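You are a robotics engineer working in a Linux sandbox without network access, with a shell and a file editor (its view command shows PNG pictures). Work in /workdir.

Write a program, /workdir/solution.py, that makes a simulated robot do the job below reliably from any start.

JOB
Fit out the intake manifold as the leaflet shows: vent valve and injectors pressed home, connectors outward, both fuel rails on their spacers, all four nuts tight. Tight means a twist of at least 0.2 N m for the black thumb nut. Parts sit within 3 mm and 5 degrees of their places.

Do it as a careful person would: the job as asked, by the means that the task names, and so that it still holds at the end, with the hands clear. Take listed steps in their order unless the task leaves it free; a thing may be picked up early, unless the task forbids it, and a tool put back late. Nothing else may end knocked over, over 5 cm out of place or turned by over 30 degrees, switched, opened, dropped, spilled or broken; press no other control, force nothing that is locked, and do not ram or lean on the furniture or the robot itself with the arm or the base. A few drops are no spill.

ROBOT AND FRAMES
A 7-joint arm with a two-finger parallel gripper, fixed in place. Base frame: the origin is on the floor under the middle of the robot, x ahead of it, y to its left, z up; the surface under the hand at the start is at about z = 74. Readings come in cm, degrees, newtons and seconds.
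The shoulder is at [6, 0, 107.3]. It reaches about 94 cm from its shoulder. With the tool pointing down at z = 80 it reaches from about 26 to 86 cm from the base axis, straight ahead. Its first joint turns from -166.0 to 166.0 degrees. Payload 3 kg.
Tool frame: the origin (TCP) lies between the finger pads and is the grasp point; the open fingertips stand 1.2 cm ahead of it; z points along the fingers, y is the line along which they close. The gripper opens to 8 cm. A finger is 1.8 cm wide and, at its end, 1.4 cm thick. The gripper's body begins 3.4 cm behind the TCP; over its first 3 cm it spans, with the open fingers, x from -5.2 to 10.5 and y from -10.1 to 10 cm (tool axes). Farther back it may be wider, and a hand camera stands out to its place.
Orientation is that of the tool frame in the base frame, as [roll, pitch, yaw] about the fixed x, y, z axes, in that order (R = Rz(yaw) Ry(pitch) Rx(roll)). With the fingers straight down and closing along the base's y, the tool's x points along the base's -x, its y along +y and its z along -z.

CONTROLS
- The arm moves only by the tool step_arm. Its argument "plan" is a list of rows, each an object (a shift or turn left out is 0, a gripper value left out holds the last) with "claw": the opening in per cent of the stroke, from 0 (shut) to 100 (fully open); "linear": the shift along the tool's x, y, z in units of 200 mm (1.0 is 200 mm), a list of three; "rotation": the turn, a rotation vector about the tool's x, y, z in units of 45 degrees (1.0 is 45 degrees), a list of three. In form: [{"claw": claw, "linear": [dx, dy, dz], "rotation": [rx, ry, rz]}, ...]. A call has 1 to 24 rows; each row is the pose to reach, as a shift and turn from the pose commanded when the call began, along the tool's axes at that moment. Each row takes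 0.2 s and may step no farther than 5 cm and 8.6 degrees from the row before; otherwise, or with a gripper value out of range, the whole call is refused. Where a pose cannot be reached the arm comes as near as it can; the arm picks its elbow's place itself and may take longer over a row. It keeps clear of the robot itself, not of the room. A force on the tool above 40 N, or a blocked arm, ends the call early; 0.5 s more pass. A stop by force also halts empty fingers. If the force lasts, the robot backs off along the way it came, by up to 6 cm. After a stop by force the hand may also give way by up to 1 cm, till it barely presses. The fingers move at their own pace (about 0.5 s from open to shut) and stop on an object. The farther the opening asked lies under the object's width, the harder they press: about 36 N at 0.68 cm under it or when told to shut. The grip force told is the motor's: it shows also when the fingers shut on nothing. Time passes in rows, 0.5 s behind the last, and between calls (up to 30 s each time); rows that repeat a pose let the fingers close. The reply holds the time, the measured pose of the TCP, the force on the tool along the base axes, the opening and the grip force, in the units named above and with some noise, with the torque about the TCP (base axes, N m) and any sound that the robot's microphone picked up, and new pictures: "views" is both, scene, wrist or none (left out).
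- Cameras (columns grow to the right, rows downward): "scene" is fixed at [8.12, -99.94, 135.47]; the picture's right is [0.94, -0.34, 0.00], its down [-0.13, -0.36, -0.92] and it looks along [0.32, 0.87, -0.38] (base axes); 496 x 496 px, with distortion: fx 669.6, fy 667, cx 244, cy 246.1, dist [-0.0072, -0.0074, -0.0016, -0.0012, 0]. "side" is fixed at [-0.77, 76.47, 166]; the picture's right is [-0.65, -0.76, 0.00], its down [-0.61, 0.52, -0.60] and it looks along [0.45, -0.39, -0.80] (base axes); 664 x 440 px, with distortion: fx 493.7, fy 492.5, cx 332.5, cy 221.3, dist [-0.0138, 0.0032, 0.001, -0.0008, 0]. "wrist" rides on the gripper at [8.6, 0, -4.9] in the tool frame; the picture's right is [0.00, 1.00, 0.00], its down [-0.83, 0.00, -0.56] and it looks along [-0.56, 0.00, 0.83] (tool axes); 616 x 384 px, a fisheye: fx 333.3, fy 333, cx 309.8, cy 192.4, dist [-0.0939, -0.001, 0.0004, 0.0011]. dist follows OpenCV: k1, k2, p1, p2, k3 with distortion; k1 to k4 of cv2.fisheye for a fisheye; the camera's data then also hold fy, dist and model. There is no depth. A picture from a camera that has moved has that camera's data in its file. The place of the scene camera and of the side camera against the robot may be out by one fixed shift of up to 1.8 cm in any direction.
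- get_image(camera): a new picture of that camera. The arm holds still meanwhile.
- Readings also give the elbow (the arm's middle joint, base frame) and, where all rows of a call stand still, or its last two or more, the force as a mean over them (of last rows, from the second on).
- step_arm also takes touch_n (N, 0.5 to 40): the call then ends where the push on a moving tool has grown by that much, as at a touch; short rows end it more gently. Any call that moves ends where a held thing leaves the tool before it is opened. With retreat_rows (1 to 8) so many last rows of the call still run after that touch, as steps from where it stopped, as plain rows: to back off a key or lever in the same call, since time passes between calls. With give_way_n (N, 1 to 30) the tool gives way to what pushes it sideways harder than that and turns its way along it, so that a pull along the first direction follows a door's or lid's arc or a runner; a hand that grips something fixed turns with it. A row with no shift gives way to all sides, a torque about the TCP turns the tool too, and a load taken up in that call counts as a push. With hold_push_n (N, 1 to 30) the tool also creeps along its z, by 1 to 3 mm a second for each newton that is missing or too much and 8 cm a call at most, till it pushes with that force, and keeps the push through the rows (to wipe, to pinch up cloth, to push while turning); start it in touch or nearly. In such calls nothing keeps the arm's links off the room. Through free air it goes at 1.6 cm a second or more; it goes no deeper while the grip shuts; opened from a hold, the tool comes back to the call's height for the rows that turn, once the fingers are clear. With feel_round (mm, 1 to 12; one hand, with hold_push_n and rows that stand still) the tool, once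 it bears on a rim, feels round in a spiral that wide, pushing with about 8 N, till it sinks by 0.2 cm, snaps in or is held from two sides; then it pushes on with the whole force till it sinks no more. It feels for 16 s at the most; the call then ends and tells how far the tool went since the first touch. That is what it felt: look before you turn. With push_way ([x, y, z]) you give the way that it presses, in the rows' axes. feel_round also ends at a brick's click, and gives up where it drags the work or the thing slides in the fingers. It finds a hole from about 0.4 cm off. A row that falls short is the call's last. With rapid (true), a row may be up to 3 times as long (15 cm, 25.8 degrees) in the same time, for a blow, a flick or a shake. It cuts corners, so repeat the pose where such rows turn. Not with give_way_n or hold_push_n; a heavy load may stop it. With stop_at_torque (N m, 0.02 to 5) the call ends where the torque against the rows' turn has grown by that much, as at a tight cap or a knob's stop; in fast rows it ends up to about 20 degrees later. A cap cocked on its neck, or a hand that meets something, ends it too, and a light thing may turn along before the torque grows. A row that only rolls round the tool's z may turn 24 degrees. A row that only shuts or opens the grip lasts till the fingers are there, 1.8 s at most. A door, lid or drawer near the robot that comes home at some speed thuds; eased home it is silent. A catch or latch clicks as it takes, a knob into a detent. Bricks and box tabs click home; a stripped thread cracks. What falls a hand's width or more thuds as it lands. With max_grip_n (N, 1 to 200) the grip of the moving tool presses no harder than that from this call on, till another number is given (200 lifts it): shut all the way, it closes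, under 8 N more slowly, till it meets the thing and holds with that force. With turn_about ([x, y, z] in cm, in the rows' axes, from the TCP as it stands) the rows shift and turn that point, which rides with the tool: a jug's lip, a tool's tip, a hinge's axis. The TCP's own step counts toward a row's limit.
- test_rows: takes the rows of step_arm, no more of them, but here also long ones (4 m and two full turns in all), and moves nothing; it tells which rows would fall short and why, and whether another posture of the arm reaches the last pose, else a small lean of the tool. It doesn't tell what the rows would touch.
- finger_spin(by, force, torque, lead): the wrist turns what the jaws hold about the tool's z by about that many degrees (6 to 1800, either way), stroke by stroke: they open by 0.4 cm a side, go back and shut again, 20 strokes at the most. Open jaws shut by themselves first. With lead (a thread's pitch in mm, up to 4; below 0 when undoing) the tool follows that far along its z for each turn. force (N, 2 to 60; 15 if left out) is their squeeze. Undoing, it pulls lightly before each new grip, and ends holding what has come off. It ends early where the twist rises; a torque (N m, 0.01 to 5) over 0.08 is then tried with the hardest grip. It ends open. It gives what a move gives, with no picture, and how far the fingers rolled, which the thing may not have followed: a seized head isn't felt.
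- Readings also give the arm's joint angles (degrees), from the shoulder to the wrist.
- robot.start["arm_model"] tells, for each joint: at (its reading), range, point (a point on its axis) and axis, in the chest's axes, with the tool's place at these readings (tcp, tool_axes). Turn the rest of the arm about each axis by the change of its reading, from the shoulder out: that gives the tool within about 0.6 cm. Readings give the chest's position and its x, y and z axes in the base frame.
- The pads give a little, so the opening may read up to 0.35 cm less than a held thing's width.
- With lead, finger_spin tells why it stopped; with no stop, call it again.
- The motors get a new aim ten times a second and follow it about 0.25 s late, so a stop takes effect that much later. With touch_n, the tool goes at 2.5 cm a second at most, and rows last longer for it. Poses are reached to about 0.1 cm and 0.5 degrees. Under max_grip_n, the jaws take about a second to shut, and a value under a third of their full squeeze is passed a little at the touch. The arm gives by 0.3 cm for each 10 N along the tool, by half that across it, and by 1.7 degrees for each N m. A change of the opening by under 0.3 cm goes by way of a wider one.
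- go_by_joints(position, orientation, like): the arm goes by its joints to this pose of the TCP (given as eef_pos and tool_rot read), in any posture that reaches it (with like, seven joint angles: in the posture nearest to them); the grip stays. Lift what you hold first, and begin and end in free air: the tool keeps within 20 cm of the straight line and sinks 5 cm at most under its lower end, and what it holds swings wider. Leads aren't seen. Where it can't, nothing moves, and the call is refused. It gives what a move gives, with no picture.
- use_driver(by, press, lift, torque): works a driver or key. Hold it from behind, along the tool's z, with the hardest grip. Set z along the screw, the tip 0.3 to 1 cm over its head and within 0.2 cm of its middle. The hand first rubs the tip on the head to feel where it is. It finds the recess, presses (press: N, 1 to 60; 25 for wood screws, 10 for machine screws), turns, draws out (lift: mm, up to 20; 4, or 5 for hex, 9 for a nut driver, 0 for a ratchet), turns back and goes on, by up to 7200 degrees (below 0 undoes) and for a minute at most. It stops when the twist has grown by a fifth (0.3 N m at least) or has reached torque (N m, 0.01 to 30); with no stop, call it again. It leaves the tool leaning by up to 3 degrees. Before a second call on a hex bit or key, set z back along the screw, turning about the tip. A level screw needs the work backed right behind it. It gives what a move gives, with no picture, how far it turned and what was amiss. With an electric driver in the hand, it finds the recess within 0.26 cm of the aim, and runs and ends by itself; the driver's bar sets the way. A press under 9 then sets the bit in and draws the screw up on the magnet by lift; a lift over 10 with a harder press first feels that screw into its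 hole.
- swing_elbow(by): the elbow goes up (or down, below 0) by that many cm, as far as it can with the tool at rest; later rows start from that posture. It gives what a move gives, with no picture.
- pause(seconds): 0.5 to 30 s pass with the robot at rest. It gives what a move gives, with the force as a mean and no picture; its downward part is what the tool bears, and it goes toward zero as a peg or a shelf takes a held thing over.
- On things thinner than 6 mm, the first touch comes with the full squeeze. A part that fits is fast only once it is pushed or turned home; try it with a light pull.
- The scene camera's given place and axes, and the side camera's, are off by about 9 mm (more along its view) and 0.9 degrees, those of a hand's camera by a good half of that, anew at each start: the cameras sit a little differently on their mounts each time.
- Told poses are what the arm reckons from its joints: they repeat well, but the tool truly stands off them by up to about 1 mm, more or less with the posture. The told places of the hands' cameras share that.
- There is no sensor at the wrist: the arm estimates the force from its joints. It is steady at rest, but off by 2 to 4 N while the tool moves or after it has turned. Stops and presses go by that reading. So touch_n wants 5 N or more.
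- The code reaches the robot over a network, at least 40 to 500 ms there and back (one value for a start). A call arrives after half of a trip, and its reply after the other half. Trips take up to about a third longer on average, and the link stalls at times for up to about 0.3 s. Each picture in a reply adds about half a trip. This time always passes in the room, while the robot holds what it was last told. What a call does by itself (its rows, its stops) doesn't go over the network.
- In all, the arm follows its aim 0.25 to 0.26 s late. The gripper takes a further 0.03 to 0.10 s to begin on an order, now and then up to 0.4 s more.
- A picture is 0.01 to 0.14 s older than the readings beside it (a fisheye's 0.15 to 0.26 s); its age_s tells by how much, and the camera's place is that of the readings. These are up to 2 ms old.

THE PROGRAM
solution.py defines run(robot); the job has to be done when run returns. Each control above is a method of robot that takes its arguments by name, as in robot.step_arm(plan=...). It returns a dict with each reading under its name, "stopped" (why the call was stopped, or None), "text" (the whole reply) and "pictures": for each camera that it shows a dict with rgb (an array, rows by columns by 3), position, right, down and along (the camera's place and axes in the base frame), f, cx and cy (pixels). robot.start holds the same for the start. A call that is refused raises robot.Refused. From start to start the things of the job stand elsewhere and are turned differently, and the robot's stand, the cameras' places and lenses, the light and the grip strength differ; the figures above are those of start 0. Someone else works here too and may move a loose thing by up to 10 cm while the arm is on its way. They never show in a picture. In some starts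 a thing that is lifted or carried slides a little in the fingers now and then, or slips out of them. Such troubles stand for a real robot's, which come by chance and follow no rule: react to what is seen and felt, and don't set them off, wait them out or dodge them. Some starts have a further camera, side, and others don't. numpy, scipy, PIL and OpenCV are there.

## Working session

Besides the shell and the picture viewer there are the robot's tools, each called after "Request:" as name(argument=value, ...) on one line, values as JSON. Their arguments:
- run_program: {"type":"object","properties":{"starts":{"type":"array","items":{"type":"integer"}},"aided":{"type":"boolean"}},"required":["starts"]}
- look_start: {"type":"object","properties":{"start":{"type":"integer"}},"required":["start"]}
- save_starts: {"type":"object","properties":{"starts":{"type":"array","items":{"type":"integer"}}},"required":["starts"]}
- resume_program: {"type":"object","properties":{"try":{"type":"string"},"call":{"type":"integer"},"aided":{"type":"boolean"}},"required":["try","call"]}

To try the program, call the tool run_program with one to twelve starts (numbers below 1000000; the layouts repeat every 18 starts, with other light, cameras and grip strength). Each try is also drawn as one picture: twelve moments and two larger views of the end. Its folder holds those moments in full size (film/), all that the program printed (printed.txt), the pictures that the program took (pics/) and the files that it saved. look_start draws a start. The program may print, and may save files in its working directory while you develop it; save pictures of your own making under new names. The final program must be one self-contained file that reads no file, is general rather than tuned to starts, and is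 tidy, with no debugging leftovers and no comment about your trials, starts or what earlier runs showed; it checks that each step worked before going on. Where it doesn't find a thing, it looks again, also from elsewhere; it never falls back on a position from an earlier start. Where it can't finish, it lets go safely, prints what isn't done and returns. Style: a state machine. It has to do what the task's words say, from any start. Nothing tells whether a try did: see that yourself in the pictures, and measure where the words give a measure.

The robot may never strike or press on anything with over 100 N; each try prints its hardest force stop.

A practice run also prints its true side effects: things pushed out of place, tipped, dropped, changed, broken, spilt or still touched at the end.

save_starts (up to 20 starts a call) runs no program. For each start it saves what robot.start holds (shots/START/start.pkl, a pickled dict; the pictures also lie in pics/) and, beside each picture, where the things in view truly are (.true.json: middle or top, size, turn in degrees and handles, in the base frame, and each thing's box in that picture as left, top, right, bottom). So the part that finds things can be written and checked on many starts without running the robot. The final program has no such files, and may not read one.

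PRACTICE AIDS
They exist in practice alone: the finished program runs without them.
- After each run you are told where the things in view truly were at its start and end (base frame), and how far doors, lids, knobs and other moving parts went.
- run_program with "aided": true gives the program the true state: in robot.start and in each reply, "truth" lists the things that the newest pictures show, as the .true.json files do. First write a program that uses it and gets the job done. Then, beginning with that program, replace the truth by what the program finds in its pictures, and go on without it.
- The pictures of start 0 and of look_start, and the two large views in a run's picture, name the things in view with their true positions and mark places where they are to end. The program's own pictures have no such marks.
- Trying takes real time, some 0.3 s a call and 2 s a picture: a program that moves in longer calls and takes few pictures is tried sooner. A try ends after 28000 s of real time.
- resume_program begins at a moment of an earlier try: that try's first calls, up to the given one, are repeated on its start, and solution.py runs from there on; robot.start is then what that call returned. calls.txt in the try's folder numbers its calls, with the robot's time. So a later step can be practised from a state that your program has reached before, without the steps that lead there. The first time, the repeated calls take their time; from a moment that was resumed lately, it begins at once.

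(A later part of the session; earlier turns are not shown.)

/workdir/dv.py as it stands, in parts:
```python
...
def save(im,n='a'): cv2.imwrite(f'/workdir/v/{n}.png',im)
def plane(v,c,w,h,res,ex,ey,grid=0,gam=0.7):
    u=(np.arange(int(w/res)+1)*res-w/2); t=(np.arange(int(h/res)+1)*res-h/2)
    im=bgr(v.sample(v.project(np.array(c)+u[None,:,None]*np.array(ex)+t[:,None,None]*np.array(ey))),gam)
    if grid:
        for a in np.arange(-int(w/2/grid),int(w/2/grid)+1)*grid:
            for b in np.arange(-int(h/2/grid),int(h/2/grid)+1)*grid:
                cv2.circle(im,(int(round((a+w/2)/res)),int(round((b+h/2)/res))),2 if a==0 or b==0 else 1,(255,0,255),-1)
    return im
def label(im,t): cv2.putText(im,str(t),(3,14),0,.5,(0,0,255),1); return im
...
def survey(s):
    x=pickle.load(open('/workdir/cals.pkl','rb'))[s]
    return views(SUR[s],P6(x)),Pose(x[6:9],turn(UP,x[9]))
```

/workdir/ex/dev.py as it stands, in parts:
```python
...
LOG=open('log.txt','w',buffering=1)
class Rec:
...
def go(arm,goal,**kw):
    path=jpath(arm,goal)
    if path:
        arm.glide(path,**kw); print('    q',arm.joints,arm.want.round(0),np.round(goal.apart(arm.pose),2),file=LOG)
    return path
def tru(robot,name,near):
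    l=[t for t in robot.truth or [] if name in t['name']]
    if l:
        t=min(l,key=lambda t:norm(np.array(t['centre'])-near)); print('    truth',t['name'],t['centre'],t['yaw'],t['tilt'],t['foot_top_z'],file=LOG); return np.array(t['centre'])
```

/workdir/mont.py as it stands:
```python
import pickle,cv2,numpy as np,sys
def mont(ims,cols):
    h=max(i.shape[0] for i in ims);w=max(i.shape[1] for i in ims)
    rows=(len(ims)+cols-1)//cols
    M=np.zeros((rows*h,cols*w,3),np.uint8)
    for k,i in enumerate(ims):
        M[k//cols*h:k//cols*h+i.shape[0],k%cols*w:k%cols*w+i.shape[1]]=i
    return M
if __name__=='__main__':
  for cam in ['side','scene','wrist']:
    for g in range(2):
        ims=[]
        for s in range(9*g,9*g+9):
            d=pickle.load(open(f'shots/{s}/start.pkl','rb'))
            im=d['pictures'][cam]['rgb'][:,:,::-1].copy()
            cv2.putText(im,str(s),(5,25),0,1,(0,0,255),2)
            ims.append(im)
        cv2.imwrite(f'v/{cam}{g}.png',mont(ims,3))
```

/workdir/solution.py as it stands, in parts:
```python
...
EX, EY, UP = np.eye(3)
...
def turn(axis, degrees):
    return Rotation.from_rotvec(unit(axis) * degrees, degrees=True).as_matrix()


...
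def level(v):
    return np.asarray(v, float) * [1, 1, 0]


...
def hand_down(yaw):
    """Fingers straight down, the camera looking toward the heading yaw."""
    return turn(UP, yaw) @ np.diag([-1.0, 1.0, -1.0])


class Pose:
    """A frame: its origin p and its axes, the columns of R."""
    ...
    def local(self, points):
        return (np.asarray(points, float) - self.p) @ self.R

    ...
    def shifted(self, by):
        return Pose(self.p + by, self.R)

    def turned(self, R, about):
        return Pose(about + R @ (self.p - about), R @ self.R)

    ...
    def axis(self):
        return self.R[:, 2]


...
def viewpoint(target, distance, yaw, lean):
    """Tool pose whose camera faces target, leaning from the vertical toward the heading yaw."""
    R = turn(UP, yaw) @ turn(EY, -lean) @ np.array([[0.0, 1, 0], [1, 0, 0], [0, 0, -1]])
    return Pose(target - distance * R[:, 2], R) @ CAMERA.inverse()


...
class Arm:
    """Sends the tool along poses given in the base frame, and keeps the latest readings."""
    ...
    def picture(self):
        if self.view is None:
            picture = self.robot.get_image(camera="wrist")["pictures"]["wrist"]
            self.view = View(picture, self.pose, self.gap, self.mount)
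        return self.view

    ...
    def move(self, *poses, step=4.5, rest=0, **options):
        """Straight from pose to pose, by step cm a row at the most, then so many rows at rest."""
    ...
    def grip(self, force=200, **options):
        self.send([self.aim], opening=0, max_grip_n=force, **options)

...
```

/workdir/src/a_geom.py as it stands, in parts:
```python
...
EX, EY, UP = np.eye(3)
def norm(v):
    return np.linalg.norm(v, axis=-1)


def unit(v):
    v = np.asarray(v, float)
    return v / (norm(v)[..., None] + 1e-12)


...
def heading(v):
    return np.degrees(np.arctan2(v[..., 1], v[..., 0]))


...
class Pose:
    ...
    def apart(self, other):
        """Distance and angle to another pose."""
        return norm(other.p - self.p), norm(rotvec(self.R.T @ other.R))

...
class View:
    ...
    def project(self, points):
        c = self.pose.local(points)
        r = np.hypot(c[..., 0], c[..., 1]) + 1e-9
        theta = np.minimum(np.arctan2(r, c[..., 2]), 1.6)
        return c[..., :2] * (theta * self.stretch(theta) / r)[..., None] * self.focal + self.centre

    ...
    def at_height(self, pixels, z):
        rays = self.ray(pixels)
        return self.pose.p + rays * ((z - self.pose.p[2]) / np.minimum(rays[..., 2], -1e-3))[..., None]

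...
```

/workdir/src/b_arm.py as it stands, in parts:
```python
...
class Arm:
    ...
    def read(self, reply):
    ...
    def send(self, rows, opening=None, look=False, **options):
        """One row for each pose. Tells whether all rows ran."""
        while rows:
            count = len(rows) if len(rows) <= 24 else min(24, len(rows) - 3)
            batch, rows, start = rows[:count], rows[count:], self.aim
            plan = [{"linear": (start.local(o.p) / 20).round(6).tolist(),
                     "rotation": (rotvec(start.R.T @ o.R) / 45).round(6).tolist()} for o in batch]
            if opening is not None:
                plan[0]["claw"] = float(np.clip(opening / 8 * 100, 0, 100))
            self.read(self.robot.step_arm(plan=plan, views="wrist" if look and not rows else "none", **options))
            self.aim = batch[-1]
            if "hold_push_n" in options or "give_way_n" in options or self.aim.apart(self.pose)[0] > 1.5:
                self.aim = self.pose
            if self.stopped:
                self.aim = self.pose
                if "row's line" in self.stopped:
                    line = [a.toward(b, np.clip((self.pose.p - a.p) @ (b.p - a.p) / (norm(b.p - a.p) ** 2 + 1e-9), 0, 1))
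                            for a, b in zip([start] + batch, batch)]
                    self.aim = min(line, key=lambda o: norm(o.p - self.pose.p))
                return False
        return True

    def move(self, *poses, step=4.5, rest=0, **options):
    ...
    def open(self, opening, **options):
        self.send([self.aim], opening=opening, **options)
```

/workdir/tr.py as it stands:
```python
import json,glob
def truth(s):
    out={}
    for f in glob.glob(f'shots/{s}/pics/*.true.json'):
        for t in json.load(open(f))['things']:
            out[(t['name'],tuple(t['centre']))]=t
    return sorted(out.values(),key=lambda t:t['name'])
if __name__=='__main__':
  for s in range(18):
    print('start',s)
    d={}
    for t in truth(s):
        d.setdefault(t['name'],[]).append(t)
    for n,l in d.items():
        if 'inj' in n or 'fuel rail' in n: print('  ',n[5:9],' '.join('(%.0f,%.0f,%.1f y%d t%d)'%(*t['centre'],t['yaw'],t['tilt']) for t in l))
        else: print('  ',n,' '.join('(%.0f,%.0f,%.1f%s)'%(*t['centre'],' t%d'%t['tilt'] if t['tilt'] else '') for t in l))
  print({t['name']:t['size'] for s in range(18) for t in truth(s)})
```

View /workdir/v/a.png

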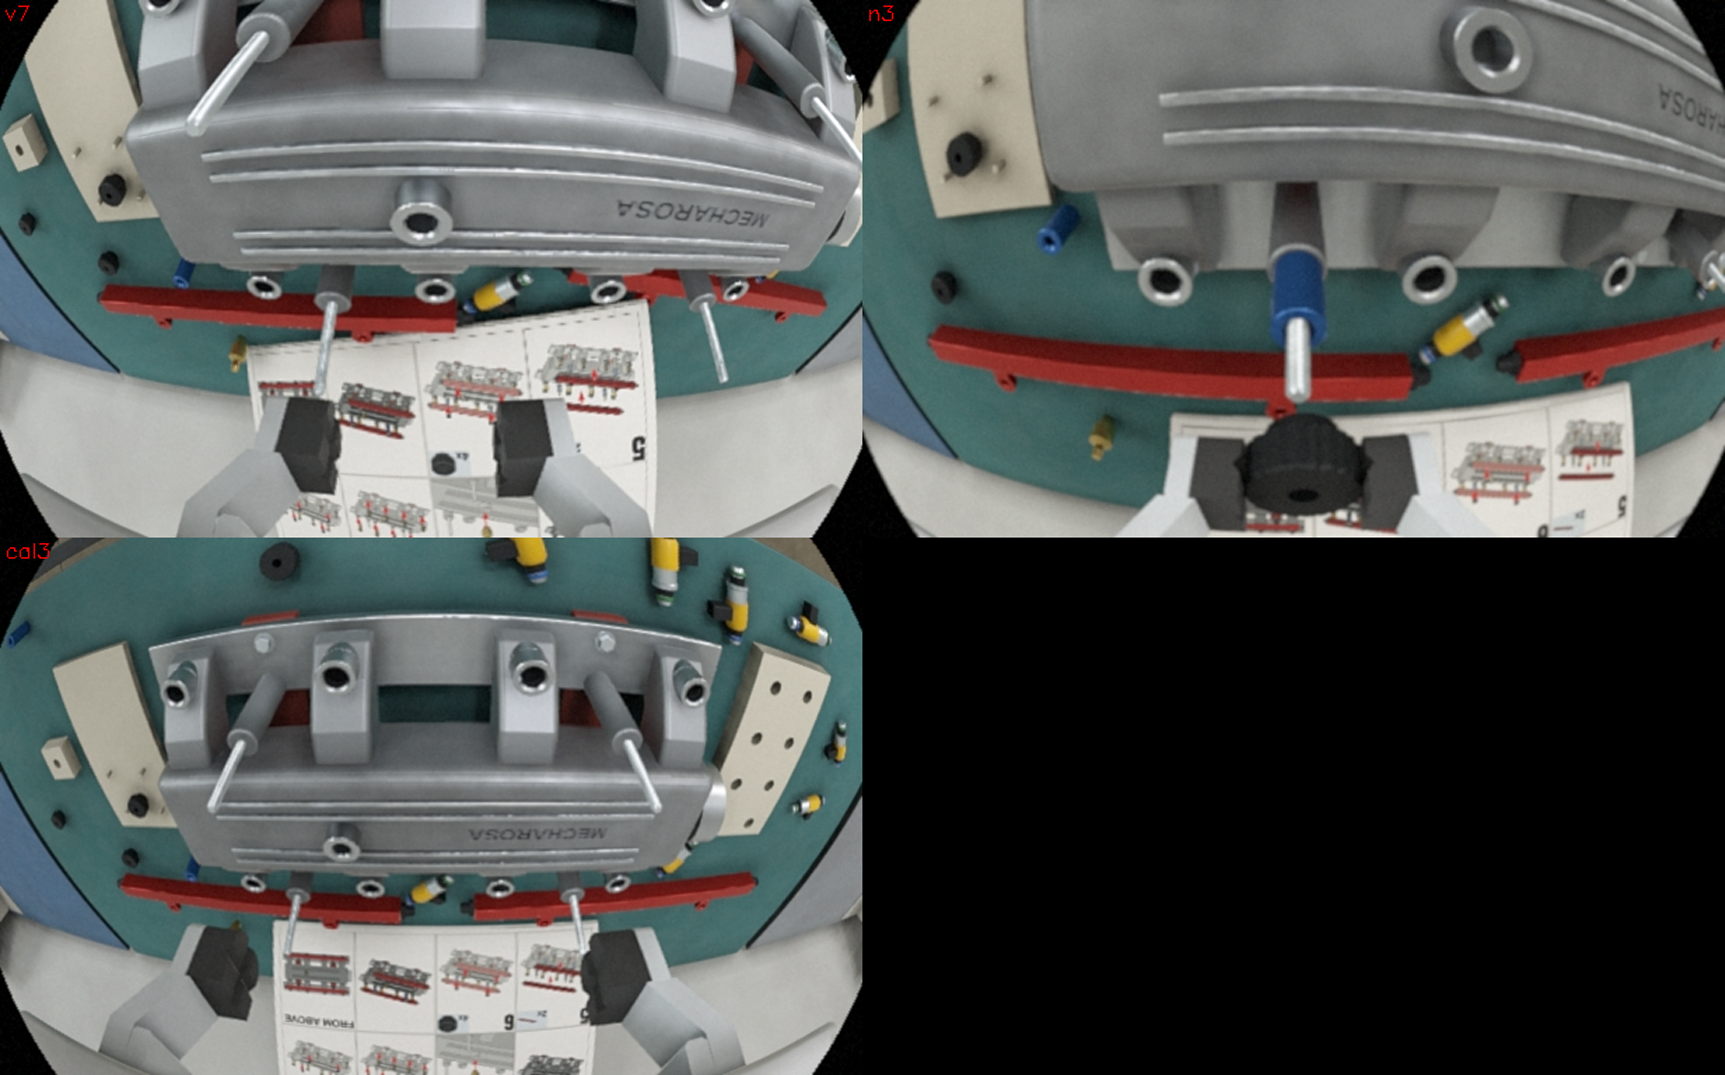

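```bash
cd /workdir && cat ex/e2.py && python -c "
from tr import *
for t in truth(0):
    if 'inj' in t['name'] or 'fuel rail' in t['name']: print({k:v for k,v in t.items() if k not in('box','size')})
" && tail -30 runs/007_start18/log.txt | cut -c1-250 | head -24
```

```text
def run(robot):
    b=Bot(robot)
    b.joints([62,-3.4,95],down(0),tag='gbj1')
    for i in range(3):
        b.take(robot.pause(seconds=0.5)); b.say('pause')
    for i in range(2):
        o=robot.get_image(camera='wrist'); print([k for k in o],o['pictures']['wrist']['position'],o['pictures']['wrist']['along'],o.get('eef_pos'))
    b.grip(0,views='wrist',tag='shut')
    b.grip(40,views='wrist',tag='open40')
    b.move([65.85,-3.4,80],down(0))
    b.move([65.85,-3.4,76.8],down(0),views='wrist',tag='sp_open'); b.say()
    b.grip(0,12,views='wrist',tag='sp12'); b.truth('spacer',b.p)
    b.grip(0,200,tag='sp200'); b.truth('spacer',b.p)
    b.move([65.85,-3.4,94],down(0),views='wrist',tag='sp_up'); b.truth('spacer',b.p)
    b.move([58.6,12.95,91.5],down(0),views='wrist',tag='sp_over',hold=2); b.say(); b.truth('spacer',b.p)
    b.move([58.6,12.95,85],down(0),views='wrist',tag='sp_in',touch_n=6); b.say(); print(b.o['text']); b.truth('spacer',b.p)
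    b.grip(40,tag='rel')
    b.move([58.6,12.95,96],down(0),views='wrist',tag='sp_done'); b.truth('spacer',b.p)
    g=np.array([33.9,56.1,75.3])
    R=down(90)@ry(-30); print('tool z',R[:,2])
    R=down(-90)@ry(30) 
    if R[1,2]<0: R=down(-90)@ry(-30)
    print('tool',R.round(2))
    b.joints(g+20*UP,R,tag='gbj2')
    b.move(g+4*UP,R,claw=58,views='wrist',tag='inj_pre',hold=1)
    b.move(g+0.3*UP,R,views='wrist',tag='inj_at',touch_n=6); b.say()
    b.grip(0,15,views='wrist',tag='inj15'); b.truth('inj',b.p)
    b.move(g+6*UP,R,views='both',tag='inj_up'); b.say(); b.truth('inj',b.p)
    b.take(robot.get_image(camera='side'),'inj_side')
    b.grip(0,200,views='wrist',tag='inj200',rows=3); b.truth('inj',b.p)
    b.move(g+2*UP,R)
    b.grip(0,3,views='wrist',tag='inj3',rows=5); b.truth('inj',b.p)
    b.grip(0,1,views='wrist',tag='inj1',rows=5); b.truth('inj',b.p)
    b.save()
{'name': 'fuel injector', 'centre': [33.2, 40.2, 74.9], 'yaw': -81.0, 'tilt': 90, 'foot_top_z': [73.8, 76.0]}
{'name': 'fuel injector', 'centre': [34.0, 56.7, 74.9], 'yaw': 0.0, 'tilt': 90, 'foot_top_z': [73.8, 76.0]}
{'name': 'fuel injector', 'centre': [35.3, 45.8, 74.9], 'yaw': 102.0, 'tilt': 90, 'foot_top_z': [73.8, 76.0]}
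{'name': 'fuel injector', 'centre': [56.9, 69.8, 74.9], 'yaw': -165.0, 'tilt': 90, 'foot_top_z': [73.8, 76.0]}
{'name': 'fuel injector', 'centre': [33.5, 28.7, 74.9], 'yaw': 109.0, 'tilt': 90, 'foot_top_z': [73.8, 76.0]}
{'name': 'fuel injector', 'centre': [64.2, 50.1, 74.9], 'yaw': 67.0, 'tilt': 90, 'foot_top_z': [73.8, 76.0]}
{'name': 'fuel injector', 'centre': [46.8, 69.3, 74.9], 'yaw': 120.0, 'tilt': 90, 'foot_top_z': [73.8, 76.0]}
{'name': 'fuel injector', 'centre': [69.5, 23.9, 74.9], 'yaw': 46.0, 'tilt': 90, 'foot_top_z': [73.8, 76.0]}
{'name': 'fuel rail', 'centre': [72.8, 47.8, 75.2], 'yaw': -88.0, 'tilt': 0, 'foot_top_z': [74.0, 76.4]}
{'name': 'fuel rail', 'centre': [73.2, 0.5, 75.2], 'yaw': -92.0, 'tilt': 0, 'foot_top_z': [74.0, 76.4]}
grip_force: 0.0
joint angles: [21.4, 14.7, -7.6, 128.4, 2.5, 37.4, 102.5]
elbow: [21.21, 4.8, 135.79]
chest position: [0.01, -0.0, 107.3]
chest axes: [[1.0, 0.0, 0.0], [0.0, 1.0, 0.0], [0.0, 0.0, 1.0]]
fingers rolled: 1080.0
strokes: 7
n5
  #20 get_image 
    truth black thumb nut [58.8, 12.8, 87.7] -148.0 0 [86.8, 88.5]
spin
  #21 finger_spin {'by': 1800, 'force': 15, 'torque': 0.3, 'lead': 1.0} t=202/201(30.6) p=[58.79, 12.83, 89.32] F=[-0.8, 2.0, -0.6] gap=3.86/0 the twist at the wrist rose to the torque asked for {'fingers rolled': 221.0, 'strokes': 4}
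time_s: 202.3
eef_pos: [58.79, 12.83, 89.32]
tool_rot: [-179.6, -0.1, -142.2]
wrist_force: [-0.8, 2.0, -0.6]
mean force: [-0.73, 1.87, -0.91]
torque: [-0.38, -0.14, 0.09]
finger_gap: 3.86
grip_force: 0.1
joint angles: [4.6, 14.7, 9.0, 128.7, -4.5, 36.9, -20.8]
elbow: [21.71, 2.58, 135.81]
chest position: [0.01, -0.0, 107.3]
chest axes: [[1.0, 0.0, 0.0], [0.0, 1.0, 0.0], [0.0, 0.0, 1.0]]
```

```bash
cd /workdir && cat > g8.py <<'E'
from dv import *
from tr import truth
V,M=survey(0)
ims=[]
for t in truth(0):
    if 'inj' in t['name']:
        c=np.array(t['centre']); v=max([v for v in V if v.project(c)[1]<290 and v.project(c)[1]>25],key=lambda v:unit(v.pose.p-c)[2])
        ims.append(label(plane(v,c,9,9,0.03,EX,-EY,grid=1),'%s %s'%(c[:2],t['yaw'])))
save(mont(ims,4))
E
python g8.py
```

```text
(no output)
```

View /workdir/v/a.png

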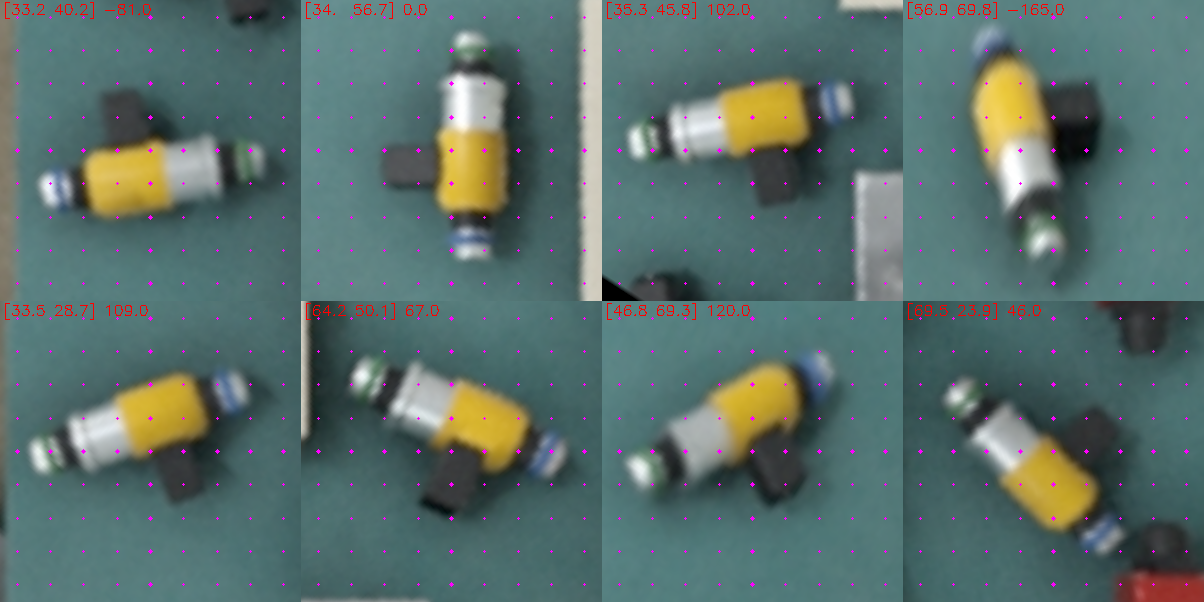

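```bash
cd /workdir && python - <<'E'
import re
s=open('src/b_arm.py').read()
a=s.index('            self.aim = batch[-1]\n'); b=s.index('        return True\n',a)
s=s[:a]+'''            free = not rows and norm(self.force) < 4 and batch[-1].apart(self.pose)[0] > 0.25
            self.aim = self.pose if free or self.stopped or "hold_push_n" in options else batch[-1]
            if self.stopped:
                return False
'''+s[b:]
open('src/b_arm.py','w').write(s)
E
cat > g8.py <<'E'
from dv import *
from tr import truth
V,M=survey(1); D={v.tag:v for v in V}
for z in (75,76,77,78): print(z,D['sur4'].at_height([161,143],z),D['sur5'].at_height([367,311],z))
print(M.p,heading(M.R[:,0]),M([6,0,10.5]))
V,M=survey(5); print(M.p,heading(M.R[:,0]),[t for t in truth(5) if t['tilt']==90 and 'spacer' in t['name']])
c=np.array([t for t in truth(5) if t['tilt']==90 and 'spacer' in t['name']][0]['centre']); v=max([v for v in V if v.project(c)[1]<290 and v.project(c)[1]>25],key=lambda v:unit(v.pose.p-c)[2])
save(plane(v,c,30,30,0.06,EX,-EY,grid=2))
E
python g8.py
```

```text
75 [77.16 16.72 75.  ] [77.32 17.68 75.  ]
76 [76.69 17.05 76.  ] [76.81 17.4  76.  ]
77 [76.22 17.37 77.  ] [76.29 17.12 77.  ]
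78 [75.75 17.69 78.  ] [75.77 16.84 78.  ]
[40.15 38.88 73.73] -44.98189299320036 [44.4  34.63 84.23]
[50.91 28.26 73.75] -45.067821700179984 [{'name': 'rail spacer', 'centre': [66.5, 10.8, 74.8], 'size': [1.6, 1.6, 3.0], 'yaw': -134.0, 'tilt': 90, 'foot_top_z': [73.8, 75.7], 'box': [291, 324, 305, 337]}]
```

View /workdir/v/a.png

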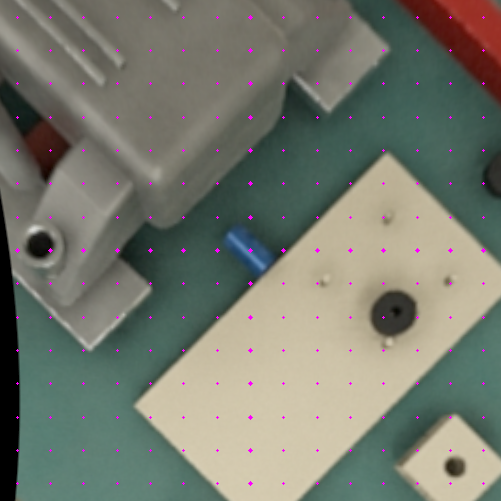

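```bash
cd /workdir && cat > ex/e5.py <<'E'
import os
def run(robot):
    robot=Rec(robot); arm=Arm(robot); s=int(os.getcwd().split('start')[-1])
    def T(t): robot.tag=t; print(t,file=LOG)
    M={0:Pose([50.95,24.13,0],turn(UP,-90)),1:Pose([40.15,38.88,0],turn(UP,-45)),5:Pose([50.91,28.26,0],turn(UP,-45))}[s%18]
    def Q(u,v,z,yaw,tilt=0): return M@Pose([u,v,z],hand_down(yaw)@turn(EY,tilt))
    def descend(P,z0,z1,dz,F):
        for z in np.arange(z0,z1,-dz):
            arm.move(Pose([*P.p[:2],z],P.R),rest=2)
            if norm(arm.force)>F: break
    if s%18==1:
        R=hand_down(45); c=np.array([76.48,17.22,0])
        T('v0'); go(arm,viewpoint(c+76*UP,14,-10,55),look=True,rest=1)
        go(arm,Pose(c+95*UP,R),opening=3.6); T('v1'); arm.move(Pose(c+80*UP,R),look=True,rest=1)
        T('v2'); arm.move(Pose(c+77.2*UP,R),look=True,touch_n=7)
        T('v3'); arm.grip(15); arm.move(Pose(c+95*UP,R),look=True,max_grip_n=200)
        go(arm,Q(6,0,95,90)); T('v4'); arm.move(Q(6,0,88.6,90),look=True,rest=2,step=2)
        descend(Q(6,0,88.6,90),87.8,84.5,0.15,30)
        T('v5'); arm.open(3.6,look=True); arm.move(Q(6,0,93,90))
        T('v7'); go(arm,viewpoint(M([6,0,85]),17,45,55),look=True,rest=1)
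        T('touch'); go(arm,Q(18,0,95,180),opening=0)
        for u in (18,19.5,20,20.3):
            arm.move(Q(u,0,85.3,180)); descend(Q(u,0,0,180),84.6,83,0.15,7); arm.move(Q(u,0,85.3,180))
        arm.move(Q(22,0,85.3,180),Q(22,0,82,180))
        for u in np.arange(21,19.5,-.1):
            arm.move(Q(u,0,82,180),rest=2); print('u',M.local(arm.pose.p),file=LOG)
            if norm(arm.force)>8: break
        arm.move(Q(21.2,0,82,180)); T('body'); arm.move(Q(21.2,0,79,180),touch_n=7,look=True)
        arm.move(Q(22,0,93,180))
        T('edge'); go(arm,viewpoint(M([19.6,0,83]),22,45,50),opening=8,look=True,rest=1)
    elif s%18==0:
        top=turn(UP,19)@EX; g=np.array([33.5,28.7,75.35])+0.6*top; flip=180*(s==36); R=hand_down(19-flip)
        if flip: top=turn(UP,-90)@EX; g=np.array([34.0,56.7,75.35])+0.6*top; R=hand_down(90)
        go(arm,Pose(g+20*UP,R),opening=5); arm.move(Pose(g+3*UP,R)); T('i0'); arm.move(Pose(g,R),touch_n=7); arm.grip(10)
        def see(): tru(robot,'inj',arm.pose.p)
        arm.move(Pose(g+20*UP,R)); go(arm,Q(21,0,95,180-flip)); T('i1'); arm.move(Q(21,0,85.5,180-flip),look=True,rest=1); see()
        arm.grip(3)
        for z in (83.5,82.3,80.6):
            T('p%.1f'%z); arm.move(Q(21,0,z,180-flip),touch_n=8,look=True,rest=2); see()
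        arm.grip(10); arm.move(Q(22.5,0,81,180-flip),Q(23,0,92,180-flip)); go(arm,Q(23,0,92,flip)); T('s0'); arm.move(Q(23,0,85.7,flip),look=True,rest=1); see()
        arm.grip(3)
        for u in (21,20.25):
            T('s%.1f'%u); arm.move(Q(u,0,85.7,flip),touch_n=8,look=True,rest=2); see()
        arm.grip(200); arm.move(Q(22,0,86,flip),Q(22,0,95,flip))
        yaw=0
        go(arm,Q(-5.59,-11.05,95,yaw)); T('o'); arm.move(Q(-5.59,-11.05,85.5,yaw),look=True,rest=2); c=tru(robot,'inj',arm.pose.p)
        P=arm.aim.shifted(level(M([-5.59,-11.05,0])-c)); T('o2'); arm.move(P,look=True,rest=2)
        descend(P,85,81.5,0.15,32); T('in'); arm.picture(); see()
        T('rel'); arm.open(4.6,look=True); see(); arm.grip(200); arm.aim=arm.pose
        for a in (4,8,12,0):
            arm.move(Pose([*P.p[:2],arm.aim.p[2]],P.R).turned(turn(UP,a),M([-5.59,-10.2,0])),rest=2); print('torque',arm.torque,file=LOG)
            if a==12: T('tw'); arm.picture(); see()
        for k in range(8): arm.move(arm.aim.shifted(0.12*UP),rest=2)
        T('pulled'); arm.picture(); see()
        descend(P,arm.aim.p[2],81.5,0.3,25); arm.open(4.6); arm.move(arm.aim.shifted(10*UP))
        T('done'); go(arm,viewpoint(M([-5.59,-10.2,82]),20,-90,45),look=True,rest=1); see()
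    else:
        c=M.local([66.5,10.8,75.45]); g=Q(c[0]-0.3,c[1],c[2],0,-15)
        if g.axis@M.R[:,0]>0: g=Q(c[0]-0.3,c[1],c[2],0,15)
        g=Q(c[0]+0.6,c[1],76.0,180,15)
        if g.axis@M.R[:,0]>0: g=Q(c[0]+0.6,c[1],76.0,180,-15)
        g=g.shifted(-1.2*M.R[:,0]-0.5*UP)
        def see(): tru(robot,'spacer',arm.pose.p)
        go(arm,g.shifted(20*UP),opening=3); T('s0'); arm.move(g.shifted(8*UP)); arm.move(g,touch_n=7,look=True); arm.grip(8)
        arm.move(g.shifted(18*UP)); go(arm,Q(20.85,0,93,0)); T('s1'); arm.move(Q(20.85,0,86,0),look=True,rest=1); see(); arm.grip(3)
        for z in (83.5,82.3,80.6):
            T('p%.1f'%z); arm.move(Q(20.85,0,z,0),touch_n=8,look=True,rest=2); see()
        arm.grip(15); T('up'); arm.move(Q(22,0,81,0),Q(22,0,92,0),look=True,rest=1); see()
E
cat src/*.py ex/dev.py ex/e5.py > solution.py
```

```text
(no output)
```

Request:
run_program(starts=[1,18,36,5], aided=true)

```text
start 1: the program ran to its end; ended at 104 s after 76 calls; force stops 0; side effects: none; picture: runs/008_start1/film.png
truly, at the start (base frame, cm): rail spacer middle [64.3, 4.5, 75.5], turned 89.0 degrees; rail spacer middle [68.8, 24.7, 74.8], turned -127.0 degrees; rail spacer middle [70.3, 18.3, 75.5], turned 167.0 degrees; rail spacer middle [49.8, 6.7, 75.5], turned -60.0 degrees; fuel rail middle [39.1, 70.0, 75.2], turned -45.0 degrees; fuel rail middle [74.1, 35.0, 75.2], turned -45.0 degrees; fuel injector middle [18.2, 39.1, 74.9], turned 15.0 degrees; fuel injector middle [32.0, 61.5, 76.9], turned 32.0 degrees; fuel injector middle [4.1, 71.6, 74.9], turned 2.0 degrees; fuel injector middle [21.1, 76.8, 74.9], turned 7.0 degrees; fuel injector middle [13.1, 67.4, 74.9], turned 131.0 degrees; fuel injector middle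 [28.7, 72.4, 74.9], turned 134.0 degrees; fuel injector middle [8.8, 46.8, 74.9], turned -53.0 degrees; fuel injector middle [41.4, 78.9, 74.9], turned -91.0 degrees; black thumb nut middle [26.3, 28.6, 74.8], turned -56.0 degrees; black thumb nut middle [42.8, 10.5, 74.8], turned -11.0 degrees
truly, at the end (base frame, cm): rail spacer middle [64.3, 4.5, 75.5], turned 89.0 degrees; rail spacer middle [68.8, 24.7, 74.8], turned -127.0 degrees; rail spacer middle [70.3, 18.3, 75.5], turned 167.0 degrees; rail spacer middle [49.8, 6.7, 75.5], turned -60.0 degrees; fuel rail middle [39.1, 70.0, 75.2], turned -45.0 degrees; fuel rail middle [74.1, 35.0, 75.2], turned -45.0 degrees; fuel injector middle [18.2, 39.1, 74.9], turned 15.0 degrees; fuel injector middle [32.0, 61.5, 76.9], turned 32.0 degrees; fuel injector middle [4.1, 71.6, 74.9], turned 2.0 degrees; fuel injector middle [21.1, 76.8, 74.9], turned 7.0 degrees; fuel injector middle [13.1, 67.4, 74.9], turned 131.0 degrees; fuel injector middle [28.7, 72.4, 74.9], turned 134.0 degrees; fuel injector middle [8.8, 46.8, 74.9], turned -53.0 degrees; fuel injector middle [41.4, 78.9, 74.9], turned -91.0 degrees; black thumb nut middle [26.3, 28.6, 74.8], turned -56.0 degrees; black thumb nut middle [42.8, 10.5, 74.8], turned -11.0 degrees

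start 18: the program ran to its end; ended at 109 s after 69 calls; force stops 0; side effects: none; picture: runs/008_start18/film.png
truly, at the start (base frame, cm): rail spacer middle [53.7, 1.7, 75.5], turned 69.0 degrees; rail spacer middle [65.6, -3.4, 75.5], turned -90.0 degrees; rail spacer middle [32.5, -15.7, 75.5], turned -60.0 degrees; rail spacer middle [61.0, -0.4, 75.5], turned -83.0 degrees; fuel rail middle [72.8, 47.8, 75.2], turned -88.0 degrees; fuel rail middle [73.2, 0.5, 75.2], turned -92.0 degrees; fuel injector middle [33.2, 40.2, 74.9], turned -81.0 degrees; fuel injector middle [34.0, 56.7, 74.9], turned 0.0 degrees; fuel injector middle [35.3, 45.8, 74.9], turned 102.0 degrees; fuel injector middle [56.9, 69.8, 74.9], turned -165.0 degrees; fuel injector middle [33.5, 28.7, 74.9], turned 109.0 degrees; fuel injector middle [64.2, 50.1, 74.9], turned 67.0 degrees; fuel injector middle [46.8, 69.3, 74.9], turned 120.0 degrees; fuel injector middle [69.5, 23.9, 74.9], turned 46.0 degrees; black thumb nut middle [55.4, -6.2, 75.6], turned 177.0 degrees; black thumb nut middle [58.8, -25.4, 74.8], turned 117.0 degrees
truly, at the end (base frame, cm): rail spacer middle [53.7, 1.7, 75.5], turned 69.0 degrees; rail spacer middle [65.6, -3.4, 75.5], turned -90.0 degrees; rail spacer middle [32.5, -15.7, 75.5], turned -60.0 degrees; rail spacer middle [61.0, -0.4, 75.5], turned -83.0 degrees; fuel rail middle [72.8, 47.8, 75.2], turned -88.0 degrees; fuel rail middle [73.2, 0.5, 75.2], turned -92.0 degrees; fuel injector middle [33.2, 40.2, 74.9], turned -81.0 degrees; fuel injector middle [34.0, 56.7, 74.9], turned 0.0 degrees; fuel injector middle [35.3, 45.8, 74.9], turned 102.0 degrees; fuel injector middle [56.9, 69.8, 74.9], turned -165.0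 degrees; fuel injector middle [40.0, 29.7, 81.2], turned 1.0 degrees; fuel injector middle [64.2, 50.1, 74.9], turned 67.0 degrees; fuel injector middle [46.8, 69.3, 74.9], turned 120.0 degrees; fuel injector middle [69.5, 23.9, 74.9], turned 46.0 degrees; black thumb nut middle [55.4, -6.2, 75.6], turned 177.0 degrees; black thumb nut middle [58.8, -25.4, 74.8], turned 117.0 degrees

start 36: the program ran to its end; ended at 94 s after 69 calls; force stops 3, the hardest at 45 N; side effects: im injector on the floor; picture: runs/008_start36/film.png
truly, at the start (base frame, cm): rail spacer middle [53.7, 1.7, 75.5], turned 69.0 degrees; rail spacer middle [65.6, -3.4, 75.5], turned -90.0 degrees; rail spacer middle [32.5, -15.7, 75.5], turned -60.0 degrees; rail spacer middle [61.0, -0.4, 75.5], turned -83.0 degrees; fuel rail middle [72.8, 47.8, 75.2], turned -88.0 degrees; fuel rail middle [73.2, 0.5, 75.2], turned -92.0 degrees; fuel injector middle [33.2, 40.2, 74.9], turned -81.0 degrees; fuel injector middle [34.0, 56.7, 74.9], turned 0.0 degrees; fuel injector middle [35.3, 45.8, 74.9], turned 102.0 degrees; fuel injector middle [56.9, 69.8, 74.9], turned -165.0 degrees; fuel injector middle [33.5, 28.7, 74.9], turned 109.0 degrees; fuel injector middle [64.2, 50.1, 74.9], turned 67.0 degrees; fuel injector middle [46.8, 69.3, 74.9], turned 120.0 degrees; fuel injector middle [69.5, 23.9, 74.9], turned 46.0 degrees; black thumb nut middle [55.4, -6.2, 75.6], turned 177.0 degrees; black thumb nut middle [58.8, -25.4, 74.8], turned 117.0 degrees
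truly, at the end (base frame, cm): rail spacer middle [53.7, 1.7, 75.5], turned 69.0 degrees; rail spacer middle [65.6, -3.4, 75.5], turned -90.0 degrees; rail spacer middle [32.5, -15.7, 75.5], turned -60.0 degrees; rail spacer middle [61.0, -0.4, 75.5], turned -83.0 degrees; fuel rail middle [72.8, 47.8, 75.2], turned -88.0 degrees; fuel rail middle [73.2, 0.5, 75.2], turned -92.0 degrees; fuel injector middle [33.2, 40.2, 74.9], turned -81.0 degrees; fuel injector middle [26.7, 16.0, 0.9], turned 130.0 degrees; fuel injector middle [35.3, 45.8, 74.9], turned 102.0 degrees; fuel injector middle [56.9, 69.8, 74.9], turned -165.0 degrees; fuel injector middle [33.4, 28.8, 74.9], turned 109.0 degrees; fuel injector middle [64.2, 50.1, 74.9], turned 67.0 degrees; fuel injector middle [46.8, 69.3, 74.9], turned 120.0 degrees; fuel injector middle [69.5, 23.9, 74.9], turned 46.0 degrees; black thumb nut middle [55.4, -6.2, 75.6], turned 177.0 degrees; black thumb nut middle [58.8, -25.4, 74.8], turned 117.0 degrees

start 5: the program ran to its end; ended at 26 s after 13 calls; force stops 1, the hardest at 42 N; side effects: none; picture: runs/008_start5/film.png
truly, at the start (base frame, cm): rail spacer middle [62.7, -7.1, 75.5], turned 149.0 degrees; rail spacer middle [48.8, 4.7, 75.5], turned -146.0 degrees; rail spacer middle [70.9, -7.0, 75.5], turned -72.0 degrees; rail spacer middle [66.5, 10.8, 74.8], turned -134.0 degrees; fuel rail middle [43.1, 68.3, 75.2], turned -44.0 degrees; fuel rail middle [76.4, 28.9, 75.2], turned -45.0 degrees; fuel injector middle [35.7, 22.7, 74.9], turned -146.0 degrees; fuel injector middle [18.3, 57.1, 74.9], turned -30.0 degrees; fuel injector middle [16.3, 54.5, 74.9], turned -131.0 degrees; fuel injector middle [37.6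, 57.8, 74.9], turned 32.0 degrees; fuel injector middle [30.9, 65.4, 74.9], turned 142.0 degrees; fuel injector middle [18.2, 36.6, 74.9], turned 37.0 degrees; fuel injector middle [42.8, 55.8, 74.9], turned 62.0 degrees; fuel injector middle [10.5, 48.4, 74.9], turned -75.0 degrees; black thumb nut middle [74.8, 6.8, 75.6], turned -163.0 degrees; black thumb nut middle [39.8, 14.8, 74.8], turned 24.0 degrees
truly, at the end (base frame, cm): rail spacer middle [62.7, -7.1, 75.5], turned 149.0 degrees; rail spacer middle [48.8, 4.7, 75.5], turned -146.0 degrees; rail spacer middle [70.9, -7.0, 75.5], turned -72.0 degrees; rail spacer middle [66.5, 10.8, 74.8], turned -134.0 degrees; fuel rail middle [43.1, 68.3, 75.2], turned -44.0 degrees; fuel rail middle [76.4, 28.9, 75.2], turned -45.0 degrees; fuel injector middle [35.7, 22.7, 74.9], turned -146.0 degrees; fuel injector middle [18.3, 57.1, 74.9], turned -30.0 degrees; fuel injector middle [16.3, 54.5, 74.9], turned -131.0 degrees; fuel injector middle [37.6, 57.8, 74.9], turned 32.0 degrees; fuel injector middle [30.9, 65.4, 74.9], turned 142.0 degrees; fuel injector middle [18.2, 36.6, 74.9], turned 37.0 degrees; fuel injector middle [42.8, 55.8, 74.9], turned 62.0 degrees; fuel injector middle [10.5, 48.4, 74.9], turned -75.0 degrees; black thumb nut middle [74.8, 6.8, 75.6], turned -163.0 degrees; black thumb nut middle [39.8, 14.8, 74.8], turned 24.0 degrees
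```

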